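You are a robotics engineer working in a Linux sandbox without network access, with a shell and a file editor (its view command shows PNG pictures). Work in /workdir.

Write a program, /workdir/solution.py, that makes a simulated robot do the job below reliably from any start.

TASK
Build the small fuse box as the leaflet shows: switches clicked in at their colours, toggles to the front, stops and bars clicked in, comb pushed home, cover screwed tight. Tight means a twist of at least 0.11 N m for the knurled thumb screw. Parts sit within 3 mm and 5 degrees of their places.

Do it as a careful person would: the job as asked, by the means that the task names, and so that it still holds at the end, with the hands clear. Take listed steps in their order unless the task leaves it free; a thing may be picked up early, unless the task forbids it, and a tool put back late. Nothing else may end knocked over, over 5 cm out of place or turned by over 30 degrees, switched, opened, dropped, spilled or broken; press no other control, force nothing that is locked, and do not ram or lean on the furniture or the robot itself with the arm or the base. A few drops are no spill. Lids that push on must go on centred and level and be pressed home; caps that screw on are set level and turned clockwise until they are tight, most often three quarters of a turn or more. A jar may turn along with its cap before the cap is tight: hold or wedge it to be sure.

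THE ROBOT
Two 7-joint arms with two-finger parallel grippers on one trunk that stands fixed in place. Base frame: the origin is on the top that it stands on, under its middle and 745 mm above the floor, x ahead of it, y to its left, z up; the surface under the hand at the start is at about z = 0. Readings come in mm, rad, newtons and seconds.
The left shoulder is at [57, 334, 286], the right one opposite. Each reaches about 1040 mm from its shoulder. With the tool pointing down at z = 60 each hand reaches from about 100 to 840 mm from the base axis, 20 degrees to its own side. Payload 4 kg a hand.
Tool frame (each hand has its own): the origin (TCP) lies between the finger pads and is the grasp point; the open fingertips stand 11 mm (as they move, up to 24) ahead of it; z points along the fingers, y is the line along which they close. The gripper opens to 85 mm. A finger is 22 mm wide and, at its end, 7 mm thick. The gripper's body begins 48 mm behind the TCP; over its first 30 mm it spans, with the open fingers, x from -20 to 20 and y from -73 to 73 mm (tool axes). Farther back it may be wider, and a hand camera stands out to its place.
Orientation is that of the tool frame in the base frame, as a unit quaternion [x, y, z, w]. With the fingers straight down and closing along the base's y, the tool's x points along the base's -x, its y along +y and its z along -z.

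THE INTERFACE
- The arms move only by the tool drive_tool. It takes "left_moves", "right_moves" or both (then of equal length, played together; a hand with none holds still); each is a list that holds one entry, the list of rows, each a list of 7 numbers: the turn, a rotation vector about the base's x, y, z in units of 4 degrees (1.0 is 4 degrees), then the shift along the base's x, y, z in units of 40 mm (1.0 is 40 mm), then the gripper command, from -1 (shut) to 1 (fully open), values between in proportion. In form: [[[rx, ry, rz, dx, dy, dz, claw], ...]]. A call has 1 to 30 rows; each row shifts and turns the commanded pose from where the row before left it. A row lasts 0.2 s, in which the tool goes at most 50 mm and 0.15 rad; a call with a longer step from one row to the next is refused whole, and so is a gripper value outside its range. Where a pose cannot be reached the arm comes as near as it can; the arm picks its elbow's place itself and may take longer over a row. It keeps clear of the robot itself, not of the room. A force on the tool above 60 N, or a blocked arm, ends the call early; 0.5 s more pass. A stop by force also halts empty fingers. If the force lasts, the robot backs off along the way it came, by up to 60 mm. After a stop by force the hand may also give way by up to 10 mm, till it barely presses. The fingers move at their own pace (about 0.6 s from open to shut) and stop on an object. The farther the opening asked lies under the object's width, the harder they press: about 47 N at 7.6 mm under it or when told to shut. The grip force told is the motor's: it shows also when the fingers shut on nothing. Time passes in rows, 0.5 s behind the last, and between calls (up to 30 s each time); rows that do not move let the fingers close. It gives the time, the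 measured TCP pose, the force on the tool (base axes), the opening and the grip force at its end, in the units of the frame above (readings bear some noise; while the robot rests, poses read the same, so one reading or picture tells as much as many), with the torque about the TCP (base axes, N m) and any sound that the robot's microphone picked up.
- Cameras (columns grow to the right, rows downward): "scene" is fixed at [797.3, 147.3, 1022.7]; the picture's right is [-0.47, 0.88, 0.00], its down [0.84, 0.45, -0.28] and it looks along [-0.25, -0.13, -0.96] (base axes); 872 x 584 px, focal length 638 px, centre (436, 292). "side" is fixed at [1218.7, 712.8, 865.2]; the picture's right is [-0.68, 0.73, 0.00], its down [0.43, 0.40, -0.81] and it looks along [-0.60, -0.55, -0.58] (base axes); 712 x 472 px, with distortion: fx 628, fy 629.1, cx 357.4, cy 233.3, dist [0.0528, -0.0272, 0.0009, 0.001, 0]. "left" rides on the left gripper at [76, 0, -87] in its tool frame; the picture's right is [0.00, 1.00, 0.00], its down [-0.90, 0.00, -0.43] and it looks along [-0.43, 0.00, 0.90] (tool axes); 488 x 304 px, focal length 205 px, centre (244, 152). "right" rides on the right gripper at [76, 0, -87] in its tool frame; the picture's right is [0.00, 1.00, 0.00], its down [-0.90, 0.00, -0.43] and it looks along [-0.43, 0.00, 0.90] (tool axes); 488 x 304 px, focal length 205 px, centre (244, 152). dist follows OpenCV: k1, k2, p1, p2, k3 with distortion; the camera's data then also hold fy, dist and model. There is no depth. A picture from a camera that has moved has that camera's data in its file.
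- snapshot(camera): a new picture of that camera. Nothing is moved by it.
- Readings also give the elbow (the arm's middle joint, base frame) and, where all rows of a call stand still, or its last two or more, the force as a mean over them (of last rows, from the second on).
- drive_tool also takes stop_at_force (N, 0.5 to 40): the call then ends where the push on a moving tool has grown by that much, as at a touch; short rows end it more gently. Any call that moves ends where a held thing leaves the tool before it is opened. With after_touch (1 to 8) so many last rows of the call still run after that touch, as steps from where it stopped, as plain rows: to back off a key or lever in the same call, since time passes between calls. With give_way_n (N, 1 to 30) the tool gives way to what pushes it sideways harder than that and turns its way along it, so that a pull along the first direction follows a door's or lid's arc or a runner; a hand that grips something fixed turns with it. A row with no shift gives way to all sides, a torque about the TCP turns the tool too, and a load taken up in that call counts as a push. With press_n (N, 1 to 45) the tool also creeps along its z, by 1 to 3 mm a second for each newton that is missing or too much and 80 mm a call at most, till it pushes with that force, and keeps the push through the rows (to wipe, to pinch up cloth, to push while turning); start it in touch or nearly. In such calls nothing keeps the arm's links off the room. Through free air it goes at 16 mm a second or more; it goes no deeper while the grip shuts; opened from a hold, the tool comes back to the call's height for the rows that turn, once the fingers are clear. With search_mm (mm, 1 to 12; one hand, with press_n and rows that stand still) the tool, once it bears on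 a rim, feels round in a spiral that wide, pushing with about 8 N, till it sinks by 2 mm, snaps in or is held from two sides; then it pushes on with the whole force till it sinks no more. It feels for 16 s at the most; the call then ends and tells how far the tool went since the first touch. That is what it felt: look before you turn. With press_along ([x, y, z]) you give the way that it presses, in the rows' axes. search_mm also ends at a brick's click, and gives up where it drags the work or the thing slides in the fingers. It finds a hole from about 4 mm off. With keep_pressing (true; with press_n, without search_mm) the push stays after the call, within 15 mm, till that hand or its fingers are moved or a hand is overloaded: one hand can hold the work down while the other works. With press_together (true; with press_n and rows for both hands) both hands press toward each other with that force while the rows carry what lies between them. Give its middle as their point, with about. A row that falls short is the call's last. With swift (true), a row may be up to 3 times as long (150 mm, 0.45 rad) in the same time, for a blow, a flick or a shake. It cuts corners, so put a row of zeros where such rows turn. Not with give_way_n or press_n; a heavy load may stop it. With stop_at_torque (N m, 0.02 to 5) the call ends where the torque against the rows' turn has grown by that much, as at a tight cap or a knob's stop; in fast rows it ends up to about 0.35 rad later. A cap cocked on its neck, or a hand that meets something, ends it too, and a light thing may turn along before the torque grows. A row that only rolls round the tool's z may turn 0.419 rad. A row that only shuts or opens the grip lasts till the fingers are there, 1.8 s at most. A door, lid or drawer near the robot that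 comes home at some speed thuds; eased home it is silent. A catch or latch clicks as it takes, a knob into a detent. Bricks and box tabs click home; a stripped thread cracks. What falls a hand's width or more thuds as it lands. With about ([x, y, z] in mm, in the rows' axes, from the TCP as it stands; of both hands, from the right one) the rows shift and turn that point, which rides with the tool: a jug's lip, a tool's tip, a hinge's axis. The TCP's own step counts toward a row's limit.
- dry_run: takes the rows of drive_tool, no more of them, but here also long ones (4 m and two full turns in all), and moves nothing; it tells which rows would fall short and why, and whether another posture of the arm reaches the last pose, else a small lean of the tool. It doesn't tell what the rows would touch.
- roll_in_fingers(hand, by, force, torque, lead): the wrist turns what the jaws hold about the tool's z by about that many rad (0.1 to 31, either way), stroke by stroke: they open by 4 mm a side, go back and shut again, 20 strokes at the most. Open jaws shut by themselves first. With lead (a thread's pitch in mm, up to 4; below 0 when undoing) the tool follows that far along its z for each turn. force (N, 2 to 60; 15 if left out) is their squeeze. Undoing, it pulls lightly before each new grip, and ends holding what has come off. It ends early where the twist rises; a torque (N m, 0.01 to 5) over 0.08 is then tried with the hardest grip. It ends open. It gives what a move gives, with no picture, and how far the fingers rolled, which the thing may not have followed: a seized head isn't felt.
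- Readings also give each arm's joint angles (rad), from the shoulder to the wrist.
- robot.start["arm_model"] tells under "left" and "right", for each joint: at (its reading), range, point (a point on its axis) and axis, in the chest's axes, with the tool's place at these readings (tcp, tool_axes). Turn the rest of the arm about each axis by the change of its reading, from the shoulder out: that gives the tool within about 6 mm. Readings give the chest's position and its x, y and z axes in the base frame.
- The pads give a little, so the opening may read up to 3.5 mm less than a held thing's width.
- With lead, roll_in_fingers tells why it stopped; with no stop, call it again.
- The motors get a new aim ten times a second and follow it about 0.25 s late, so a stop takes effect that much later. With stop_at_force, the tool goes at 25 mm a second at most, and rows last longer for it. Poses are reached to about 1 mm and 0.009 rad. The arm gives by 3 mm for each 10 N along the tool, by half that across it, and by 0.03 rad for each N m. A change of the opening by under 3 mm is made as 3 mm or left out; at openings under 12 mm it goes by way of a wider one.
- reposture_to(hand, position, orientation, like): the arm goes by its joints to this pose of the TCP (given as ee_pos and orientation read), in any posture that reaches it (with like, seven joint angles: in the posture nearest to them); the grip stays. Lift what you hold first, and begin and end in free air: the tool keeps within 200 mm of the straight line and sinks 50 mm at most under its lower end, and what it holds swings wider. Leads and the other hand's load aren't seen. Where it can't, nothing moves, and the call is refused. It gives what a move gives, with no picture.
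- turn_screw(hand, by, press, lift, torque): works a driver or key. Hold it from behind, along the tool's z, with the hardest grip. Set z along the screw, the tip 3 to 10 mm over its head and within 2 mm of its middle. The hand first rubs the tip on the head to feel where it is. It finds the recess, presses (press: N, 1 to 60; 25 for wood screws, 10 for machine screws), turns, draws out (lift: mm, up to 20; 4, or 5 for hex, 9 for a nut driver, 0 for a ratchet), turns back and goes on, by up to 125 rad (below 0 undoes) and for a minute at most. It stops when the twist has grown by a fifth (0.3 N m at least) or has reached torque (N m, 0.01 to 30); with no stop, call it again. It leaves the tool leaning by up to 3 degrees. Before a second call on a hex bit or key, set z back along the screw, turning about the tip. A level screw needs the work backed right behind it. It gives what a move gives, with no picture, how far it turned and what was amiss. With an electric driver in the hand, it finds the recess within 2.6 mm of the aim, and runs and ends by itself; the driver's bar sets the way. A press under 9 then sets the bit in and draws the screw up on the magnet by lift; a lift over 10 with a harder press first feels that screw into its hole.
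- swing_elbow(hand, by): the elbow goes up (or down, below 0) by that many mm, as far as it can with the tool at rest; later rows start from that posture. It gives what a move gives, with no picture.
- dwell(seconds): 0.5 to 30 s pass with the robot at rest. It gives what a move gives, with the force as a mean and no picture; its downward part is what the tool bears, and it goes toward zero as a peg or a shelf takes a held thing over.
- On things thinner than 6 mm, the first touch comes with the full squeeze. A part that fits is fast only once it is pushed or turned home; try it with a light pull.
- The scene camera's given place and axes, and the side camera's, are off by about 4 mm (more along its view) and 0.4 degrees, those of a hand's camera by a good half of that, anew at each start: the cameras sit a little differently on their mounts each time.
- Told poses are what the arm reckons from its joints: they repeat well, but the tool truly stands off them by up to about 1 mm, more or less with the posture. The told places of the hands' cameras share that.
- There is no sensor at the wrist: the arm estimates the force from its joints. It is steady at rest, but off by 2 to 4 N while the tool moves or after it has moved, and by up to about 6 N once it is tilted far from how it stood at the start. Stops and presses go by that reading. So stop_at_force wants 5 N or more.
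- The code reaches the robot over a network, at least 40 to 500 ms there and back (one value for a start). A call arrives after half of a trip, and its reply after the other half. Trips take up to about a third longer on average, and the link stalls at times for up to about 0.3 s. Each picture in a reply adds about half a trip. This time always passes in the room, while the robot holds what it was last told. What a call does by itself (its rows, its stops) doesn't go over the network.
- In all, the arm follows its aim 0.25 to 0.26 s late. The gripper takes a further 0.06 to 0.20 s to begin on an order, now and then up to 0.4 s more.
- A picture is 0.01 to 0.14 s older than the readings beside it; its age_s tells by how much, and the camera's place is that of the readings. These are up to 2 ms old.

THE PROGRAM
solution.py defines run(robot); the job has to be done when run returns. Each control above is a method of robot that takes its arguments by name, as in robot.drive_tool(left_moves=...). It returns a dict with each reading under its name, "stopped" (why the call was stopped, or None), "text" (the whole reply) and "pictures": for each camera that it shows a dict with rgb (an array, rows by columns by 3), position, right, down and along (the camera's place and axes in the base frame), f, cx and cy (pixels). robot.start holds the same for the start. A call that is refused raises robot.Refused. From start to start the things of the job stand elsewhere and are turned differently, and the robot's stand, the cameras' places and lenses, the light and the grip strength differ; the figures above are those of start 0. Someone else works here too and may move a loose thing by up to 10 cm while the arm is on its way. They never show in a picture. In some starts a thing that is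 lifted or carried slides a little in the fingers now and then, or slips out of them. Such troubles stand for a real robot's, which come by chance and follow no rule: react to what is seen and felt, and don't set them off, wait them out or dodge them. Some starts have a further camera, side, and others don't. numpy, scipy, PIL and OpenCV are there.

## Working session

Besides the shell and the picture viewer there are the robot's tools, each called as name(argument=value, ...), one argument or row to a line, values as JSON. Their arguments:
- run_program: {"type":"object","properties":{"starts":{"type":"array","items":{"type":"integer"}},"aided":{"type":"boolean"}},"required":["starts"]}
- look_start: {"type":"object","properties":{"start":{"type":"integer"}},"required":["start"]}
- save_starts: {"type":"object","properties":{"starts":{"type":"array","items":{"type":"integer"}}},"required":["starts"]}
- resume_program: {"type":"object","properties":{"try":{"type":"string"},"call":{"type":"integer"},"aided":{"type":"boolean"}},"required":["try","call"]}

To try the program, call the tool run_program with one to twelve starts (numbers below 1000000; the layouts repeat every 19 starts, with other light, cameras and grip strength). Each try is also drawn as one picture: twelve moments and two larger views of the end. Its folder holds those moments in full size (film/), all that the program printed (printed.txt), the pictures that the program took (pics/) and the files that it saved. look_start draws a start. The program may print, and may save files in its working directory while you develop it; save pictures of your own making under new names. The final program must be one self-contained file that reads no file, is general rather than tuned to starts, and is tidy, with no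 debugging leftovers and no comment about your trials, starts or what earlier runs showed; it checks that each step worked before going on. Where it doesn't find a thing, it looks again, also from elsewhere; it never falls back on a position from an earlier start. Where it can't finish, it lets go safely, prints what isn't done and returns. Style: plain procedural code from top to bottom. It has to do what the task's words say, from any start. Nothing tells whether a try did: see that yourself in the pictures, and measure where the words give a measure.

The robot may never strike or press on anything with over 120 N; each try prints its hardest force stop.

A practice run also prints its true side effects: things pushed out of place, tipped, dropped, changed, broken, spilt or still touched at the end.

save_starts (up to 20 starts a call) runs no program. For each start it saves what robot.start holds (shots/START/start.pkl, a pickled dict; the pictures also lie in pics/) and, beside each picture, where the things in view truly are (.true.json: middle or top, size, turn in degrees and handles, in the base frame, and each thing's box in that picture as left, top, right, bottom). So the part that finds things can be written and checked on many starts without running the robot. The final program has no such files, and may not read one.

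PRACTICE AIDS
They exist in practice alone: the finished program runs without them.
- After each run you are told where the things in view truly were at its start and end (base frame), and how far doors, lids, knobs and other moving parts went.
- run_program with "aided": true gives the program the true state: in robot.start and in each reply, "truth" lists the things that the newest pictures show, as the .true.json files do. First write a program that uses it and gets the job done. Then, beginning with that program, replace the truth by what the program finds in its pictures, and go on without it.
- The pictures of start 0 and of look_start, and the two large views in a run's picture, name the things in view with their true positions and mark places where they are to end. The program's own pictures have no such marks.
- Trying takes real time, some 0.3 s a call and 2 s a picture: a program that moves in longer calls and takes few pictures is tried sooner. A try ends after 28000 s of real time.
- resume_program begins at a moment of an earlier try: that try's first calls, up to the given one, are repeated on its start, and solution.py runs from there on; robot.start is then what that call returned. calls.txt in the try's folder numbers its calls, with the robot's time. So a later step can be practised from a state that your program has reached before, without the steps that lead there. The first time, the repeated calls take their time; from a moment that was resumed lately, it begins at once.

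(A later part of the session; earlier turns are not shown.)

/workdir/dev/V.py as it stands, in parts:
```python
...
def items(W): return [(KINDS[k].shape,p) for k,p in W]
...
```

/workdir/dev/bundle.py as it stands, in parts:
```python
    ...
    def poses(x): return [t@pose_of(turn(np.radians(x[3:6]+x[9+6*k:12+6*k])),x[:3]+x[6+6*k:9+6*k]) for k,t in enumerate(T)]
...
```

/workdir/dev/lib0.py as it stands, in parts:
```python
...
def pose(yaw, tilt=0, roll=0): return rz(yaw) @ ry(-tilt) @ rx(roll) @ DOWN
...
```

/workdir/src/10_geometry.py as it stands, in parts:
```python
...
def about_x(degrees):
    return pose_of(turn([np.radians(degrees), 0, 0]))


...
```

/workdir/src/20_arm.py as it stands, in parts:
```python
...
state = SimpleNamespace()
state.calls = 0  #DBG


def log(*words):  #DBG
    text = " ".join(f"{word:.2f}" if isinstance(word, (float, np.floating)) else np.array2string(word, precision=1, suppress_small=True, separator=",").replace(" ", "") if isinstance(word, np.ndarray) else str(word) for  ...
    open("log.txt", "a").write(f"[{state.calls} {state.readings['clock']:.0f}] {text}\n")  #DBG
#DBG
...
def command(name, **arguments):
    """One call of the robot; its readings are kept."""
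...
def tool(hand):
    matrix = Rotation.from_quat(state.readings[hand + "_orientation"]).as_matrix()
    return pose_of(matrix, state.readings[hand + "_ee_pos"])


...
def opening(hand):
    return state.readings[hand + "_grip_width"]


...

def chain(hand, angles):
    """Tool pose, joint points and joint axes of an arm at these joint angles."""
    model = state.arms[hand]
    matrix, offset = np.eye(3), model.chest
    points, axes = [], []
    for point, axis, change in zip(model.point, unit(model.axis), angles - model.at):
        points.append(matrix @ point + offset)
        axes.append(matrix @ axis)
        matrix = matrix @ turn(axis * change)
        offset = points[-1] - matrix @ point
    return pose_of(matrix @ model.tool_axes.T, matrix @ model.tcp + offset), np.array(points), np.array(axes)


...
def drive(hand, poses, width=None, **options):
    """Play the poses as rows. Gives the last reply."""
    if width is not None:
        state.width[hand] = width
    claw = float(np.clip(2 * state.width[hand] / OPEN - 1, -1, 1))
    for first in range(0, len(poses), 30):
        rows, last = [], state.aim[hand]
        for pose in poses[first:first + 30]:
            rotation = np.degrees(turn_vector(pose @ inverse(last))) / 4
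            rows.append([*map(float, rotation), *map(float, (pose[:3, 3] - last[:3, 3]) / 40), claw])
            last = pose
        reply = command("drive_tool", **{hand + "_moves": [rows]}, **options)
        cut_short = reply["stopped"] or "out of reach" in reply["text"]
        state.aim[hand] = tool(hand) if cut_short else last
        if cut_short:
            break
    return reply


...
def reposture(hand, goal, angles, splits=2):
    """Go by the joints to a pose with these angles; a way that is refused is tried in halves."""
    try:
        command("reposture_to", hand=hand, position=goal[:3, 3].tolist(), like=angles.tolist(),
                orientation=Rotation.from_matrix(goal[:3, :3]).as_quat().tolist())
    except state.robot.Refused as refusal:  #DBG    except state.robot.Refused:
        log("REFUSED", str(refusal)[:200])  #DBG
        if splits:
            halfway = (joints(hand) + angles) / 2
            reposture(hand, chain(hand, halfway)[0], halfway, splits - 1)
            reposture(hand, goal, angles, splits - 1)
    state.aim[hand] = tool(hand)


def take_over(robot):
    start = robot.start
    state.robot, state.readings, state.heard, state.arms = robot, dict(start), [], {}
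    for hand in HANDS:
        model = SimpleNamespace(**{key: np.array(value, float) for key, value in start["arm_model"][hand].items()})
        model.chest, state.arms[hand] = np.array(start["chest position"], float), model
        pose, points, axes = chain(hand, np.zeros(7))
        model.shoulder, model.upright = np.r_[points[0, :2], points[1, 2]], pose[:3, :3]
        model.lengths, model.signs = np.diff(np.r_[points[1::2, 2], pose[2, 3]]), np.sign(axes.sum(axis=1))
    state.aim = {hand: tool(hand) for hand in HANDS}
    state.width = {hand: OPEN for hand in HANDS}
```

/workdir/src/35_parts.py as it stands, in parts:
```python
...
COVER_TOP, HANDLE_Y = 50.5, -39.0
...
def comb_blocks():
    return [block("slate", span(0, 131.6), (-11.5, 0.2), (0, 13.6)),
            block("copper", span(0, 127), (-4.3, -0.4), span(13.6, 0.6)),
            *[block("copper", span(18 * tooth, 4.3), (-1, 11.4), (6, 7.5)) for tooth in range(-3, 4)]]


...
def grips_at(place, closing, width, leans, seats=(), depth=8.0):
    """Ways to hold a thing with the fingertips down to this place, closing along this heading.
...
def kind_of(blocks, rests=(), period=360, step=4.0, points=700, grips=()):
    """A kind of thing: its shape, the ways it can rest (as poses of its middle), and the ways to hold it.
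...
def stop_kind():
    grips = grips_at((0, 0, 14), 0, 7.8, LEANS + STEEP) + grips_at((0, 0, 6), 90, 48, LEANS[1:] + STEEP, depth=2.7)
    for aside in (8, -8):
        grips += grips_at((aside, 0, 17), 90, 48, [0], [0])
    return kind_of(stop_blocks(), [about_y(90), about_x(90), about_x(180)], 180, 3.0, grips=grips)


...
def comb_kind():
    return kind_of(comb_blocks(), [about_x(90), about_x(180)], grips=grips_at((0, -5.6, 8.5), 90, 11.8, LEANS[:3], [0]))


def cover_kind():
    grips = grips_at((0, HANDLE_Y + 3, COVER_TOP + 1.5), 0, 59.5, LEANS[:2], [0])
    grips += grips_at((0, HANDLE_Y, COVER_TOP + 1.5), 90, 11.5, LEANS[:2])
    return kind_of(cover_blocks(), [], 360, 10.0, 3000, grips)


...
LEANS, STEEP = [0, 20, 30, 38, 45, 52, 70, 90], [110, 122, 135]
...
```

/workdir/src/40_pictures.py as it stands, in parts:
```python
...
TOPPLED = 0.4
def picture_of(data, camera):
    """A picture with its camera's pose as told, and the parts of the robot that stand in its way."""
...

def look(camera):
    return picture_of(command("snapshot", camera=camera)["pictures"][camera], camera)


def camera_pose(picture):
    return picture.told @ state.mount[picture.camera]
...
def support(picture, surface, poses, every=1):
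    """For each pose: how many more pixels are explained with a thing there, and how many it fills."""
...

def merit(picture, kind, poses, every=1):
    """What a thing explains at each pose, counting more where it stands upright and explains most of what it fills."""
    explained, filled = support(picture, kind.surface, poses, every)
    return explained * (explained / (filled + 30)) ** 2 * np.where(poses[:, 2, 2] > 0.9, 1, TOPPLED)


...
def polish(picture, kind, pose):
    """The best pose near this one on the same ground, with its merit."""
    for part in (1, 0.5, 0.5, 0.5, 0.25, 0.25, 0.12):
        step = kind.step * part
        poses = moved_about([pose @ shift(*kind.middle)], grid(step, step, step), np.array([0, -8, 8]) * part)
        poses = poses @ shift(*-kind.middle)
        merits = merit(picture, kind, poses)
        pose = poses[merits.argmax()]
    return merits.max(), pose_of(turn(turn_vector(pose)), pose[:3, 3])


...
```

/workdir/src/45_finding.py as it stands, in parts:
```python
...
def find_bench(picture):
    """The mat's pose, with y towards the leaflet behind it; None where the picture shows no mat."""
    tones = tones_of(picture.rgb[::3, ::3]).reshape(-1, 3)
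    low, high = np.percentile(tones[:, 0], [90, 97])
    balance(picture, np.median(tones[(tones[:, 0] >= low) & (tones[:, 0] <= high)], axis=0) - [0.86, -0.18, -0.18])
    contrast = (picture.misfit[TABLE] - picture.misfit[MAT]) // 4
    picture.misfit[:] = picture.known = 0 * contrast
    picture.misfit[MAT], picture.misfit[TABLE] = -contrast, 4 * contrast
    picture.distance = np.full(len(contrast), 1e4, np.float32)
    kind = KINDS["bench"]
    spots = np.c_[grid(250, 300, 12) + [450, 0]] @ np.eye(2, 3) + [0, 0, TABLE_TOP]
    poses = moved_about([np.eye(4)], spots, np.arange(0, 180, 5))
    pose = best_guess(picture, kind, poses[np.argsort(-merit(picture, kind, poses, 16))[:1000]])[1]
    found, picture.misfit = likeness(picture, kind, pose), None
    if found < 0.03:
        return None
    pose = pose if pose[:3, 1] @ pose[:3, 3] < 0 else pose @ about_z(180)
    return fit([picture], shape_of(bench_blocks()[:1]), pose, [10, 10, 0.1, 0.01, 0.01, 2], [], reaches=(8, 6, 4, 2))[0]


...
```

```bash
cd /workdir && cp -r src src_023 && python - <<'E'
import re
def sub(f,a,b,n=1):
    t=open(f).read()
    assert t.count(a)>=1,(f,a)
    open(f,'w').write(t.replace(a,b) if n==0 else t.replace(a,b,n))
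f='src/20_arm.py'
sub(f,'''state.calls = 0  #DBG
''','''state.calls = 0  #DBG


class Dropped(Exception):
    """The held thing has slipped out of the fingers."""
''')
sub(f,'''def chain(hand, angles):''','''def check_grip(hand):
    if state.held and state.held.hand == hand and (opening(hand) < 1.5 or "left the tool" in state.readings["text"]):
        raise Dropped


def chain(hand, angles):''')
sub(f,'''        state.aim[hand] = tool(hand) if cut_short else last
''','''        state.aim[hand] = tool(hand) if cut_short else last
        check_grip(hand)
''')
sub(f,'''            reposture(hand, goal, angles, splits - 1)
    state.aim[hand] = tool(hand)
''','''            reposture(hand, goal, angles, splits - 1)
    state.aim[hand] = tool(hand)
    check_grip(hand)
''')
sub(f,'''    state.robot, state.readings, state.heard, state.arms = robot, dict(start), [], {}''','''    state.robot, state.readings, state.heard, state.held, state.arms = robot, dict(start), [], None, {}''')

f='src/35_parts.py'
sub(f,'for aside in (8, -8):','for aside in (9, -9):')
sub(f,'''    grips = grips_at((0, HANDLE_Y + 3, COVER_TOP + 1.5), 0, 59.5, LEANS[:2], [0])
    grips += grips_at((0, HANDLE_Y, COVER_TOP + 1.5), 90, 11.5, LEANS[:2])
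''','''    grips = grips_at((0, HANDLE_Y + 3, COVER_TOP + 1.5), 0, 59.5, LEANS[:3], [0])
    for grip in grips:
        grip.seats &= grip.pose[1, 0] > 0  # only from this side does the camera see through the window
    grips += grips_at((0, HANDLE_Y, COVER_TOP + 1.5), 90, 11.5, LEANS[:3])
''')
sub(f,'''    return kind_of(comb_blocks(), [about_x(90), about_x(180)], grips=grips_at((0, -5.6, 8.5), 90, 11.8, LEANS[:3], [0]))''',
'''    return kind_of(comb_blocks(), [about_x(90), about_x(180)], grips=grips_at((0, -5.6, 8.5), 90, 11.8, LEANS[:3], [0]))''')

f='src/40_pictures.py'
sub(f,'''def look(camera):
    return picture_of(command("snapshot", camera=camera)["pictures"][camera], camera)
''','''def look(camera):
    data = command("snapshot", camera=camera)["pictures"][camera]
    dump(camera, data)  #DBG
    return picture_of(data, camera)
''')
sub(f,'''def merit(picture, kind, poses, every=1):
    """What a thing explains at each pose, counting more where it stands upright and explains most of what it fills."""
    explained, filled = support(picture, kind.surface, poses, every)
    return explained * (explained / (filled + 30)) ** 2 * np.where(poses[:, 2, 2] > 0.9, 1, TOPPLED)
''','''def merit(pictures, kind, poses, every=1):
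    """What a thing explains at each pose, counting more where it stands upright and explains most of what it fills."""
    explained, filled = np.sum([support(picture, kind.surface, poses, every) for picture in pictures], axis=0)
    upright = (poses[:, 2, 2] > 0.9) | (len(pictures) > 1)
    return explained * (explained / (filled + 30)) ** 2 * np.where(upright, 1, TOPPLED)
''')
sub(f,'merit(picture, kind, poses)','merit([picture], kind, poses)',0)
f='src/45_finding.py'
sub(f,'merit(picture, ','merit([picture], ',0)
E
cat > src/25_debug.py <<'E'
import os, pickle, time, resource  #DBG
#DBG
#DBG
def dump(camera, data):  #DBG
    record = dict(call=state.calls, camera=camera, data={k: v for k, v in data.items() if k != "rgb"},  #DBG
                  jpg=cv2.imencode(".png", np.asarray(data["rgb"]))[1], mount=dict(state.mount), mat_tones=dict(state.mat_tones),  #DBG
                  readings={k: v for k, v in state.readings.items() if k not in ("pictures", "arm_model")},  #DBG
                  things=[{k: v for k, v in vars(t).items() if k not in ("kind", "views")} for t in state.things], built=list(state.built),  #DBG
                  bench=getattr(state, "bench", None), held=[t is state.held for t in state.things], lens=state.lens, width=dict(state.width), aim=dict(state.aim))  #DBG
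    with open("dump.pkl", "ab") as file:  #DBG
        pickle.dump(record, file)  #DBG
#DBG
#DBG
state.built = []  #DBG
TEST = eval(open("/workdir/dev/test.txt").read())  #DBG
CHANCE = np.random.default_rng(int(time.time() * 1000) % 100000 + os.getpid())  #DBG
E
echo "{}" > dev/test.txt
python - <<'E'
import pickle,numpy as np
s=pickle.load(open('/workdir/shots/0/start.pkl','rb'))
print(np.round(s['arm_model']['left']['range'],2).tolist())
E
sed -n '/436 782/,$p' runs/023_start3/log.txt | cut -c1-170 | head -30
```

```text
[[-3.05, 3.05], [-2.2, 2.2], [-3.05, 3.05], [0.03, 2.53], [-3.05, 3.05], [-2.04, 2.04], [-3.05, 3.05]]
[436 782]   base [-0.4,-0.3,0.1] [-0.1,-0.,0.1] share 0.84
[436 782]   sits [0.1,0.1,-0.] 0.41 share 0.90
[436 782] ===== end stop
[441 791] survey: missing ['holder', 'holder']
[441 791] plan left cost 8.43 grip 48 False tool [630.,-43.9,171.2] -12.25 lean 0.08
[446 806]   spot left end stop [636.5,-46.2,50.4] -176.07 up 1.00 share 0.29 like 0.49
[446 806]   spot left end stop [644.2,-45.2,50.4] 165.29 up 1.00 share 0.43 like 0.24
[446 806]   spot left end stop [607.6,-40.5,37.3] -84.61 up -0.00 share 0.24 like 0.21
[446 806]   spot left end stop [614.6,-20.3,50.4] 70.02 up 1.00 share 0.14 like 0.10
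[446 806]   spot left end stop [608.8,-47.5,50.4] 79.94 up 1.00 share 0.03 like 0.10
[446 806]   spot left end stop [561.6,-20.5,59.5] 127.21 up 0.00 share 0.08 like 0.28
[446 806]   spot left end stop [522.5,34.1,52.1] -96.11 up 0.00 share 0.38 like 0.28
[446 806]   spot left end stop [503.,64.4,50.4] 73.80 up 1.00 share 0.83 like 0.25
[446 806] plan left cost 5.00 grip 7.80 False tool [511.,62.1,189.3] -16.20 lean 20.00
[451 814]   spot left end stop [514.3,48.6,37.3] 136.21 up 0.00 share 0.20 like 0.44
[451 814]   spot left end stop [484.1,76.5,37.3] 38.49 up -0.00 share 0.25 like 0.36
[451 814]   spot left end stop [527.2,67.9,37.3] -153.30 up -0.00 share 0.42 like 0.19
[451 814]   spot left end stop [482.6,60.9,52.2] -162.58 up 0.00 share 0.21 like 0.14
[451 814]   spot left end stop [556.3,-10.1,50.4] 128.65 up 1.00 share 0.21 like 0.26
[451 814]   spot left end stop [520.2,13.5,52.1] -176.80 up -0.00 share 0.10 like 0.26
[451 814]   spot left end stop [555.5,-22.2,50.4] 135.04 up 1.00 share 0.00 like 0.20
[451 814]   spot left end stop [553.4,-6.4,50.4] 122.65 up 1.00 share 0.22 like 0.13
[456 825] survey: missing ['holder', 'holder']
[456 825] plan left cost 8.43 grip 48 False tool [630.,-43.9,171.2] -12.06 lean 0.08
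[461 839]   spot left end stop [637.9,-46.,50.4] -174.60 up 1.00 share 0.33 like 0.49
[461 839]   spot left end stop [632.3,-44.2,37.3] -140.49 up 0.00 share 0.17 like 0.27
[461 839]   spot left end stop [608.5,-28.1,50.4] 73.32 up 1.00 share 0.11 like 0.18
[461 839]   spot left end stop [606.1,-37.5,50.4] 78.70 up 1.00 share 0.05 like 0.14
[461 839]   spot left end stop [606.8,-59.,37.3] 52.84 up -0.00 share 0.04 like 0.12
[461 839]   spot left end stop [541.6,1.1,37.3] -41.36 up -0.00 share 0.00 like 0.29
```

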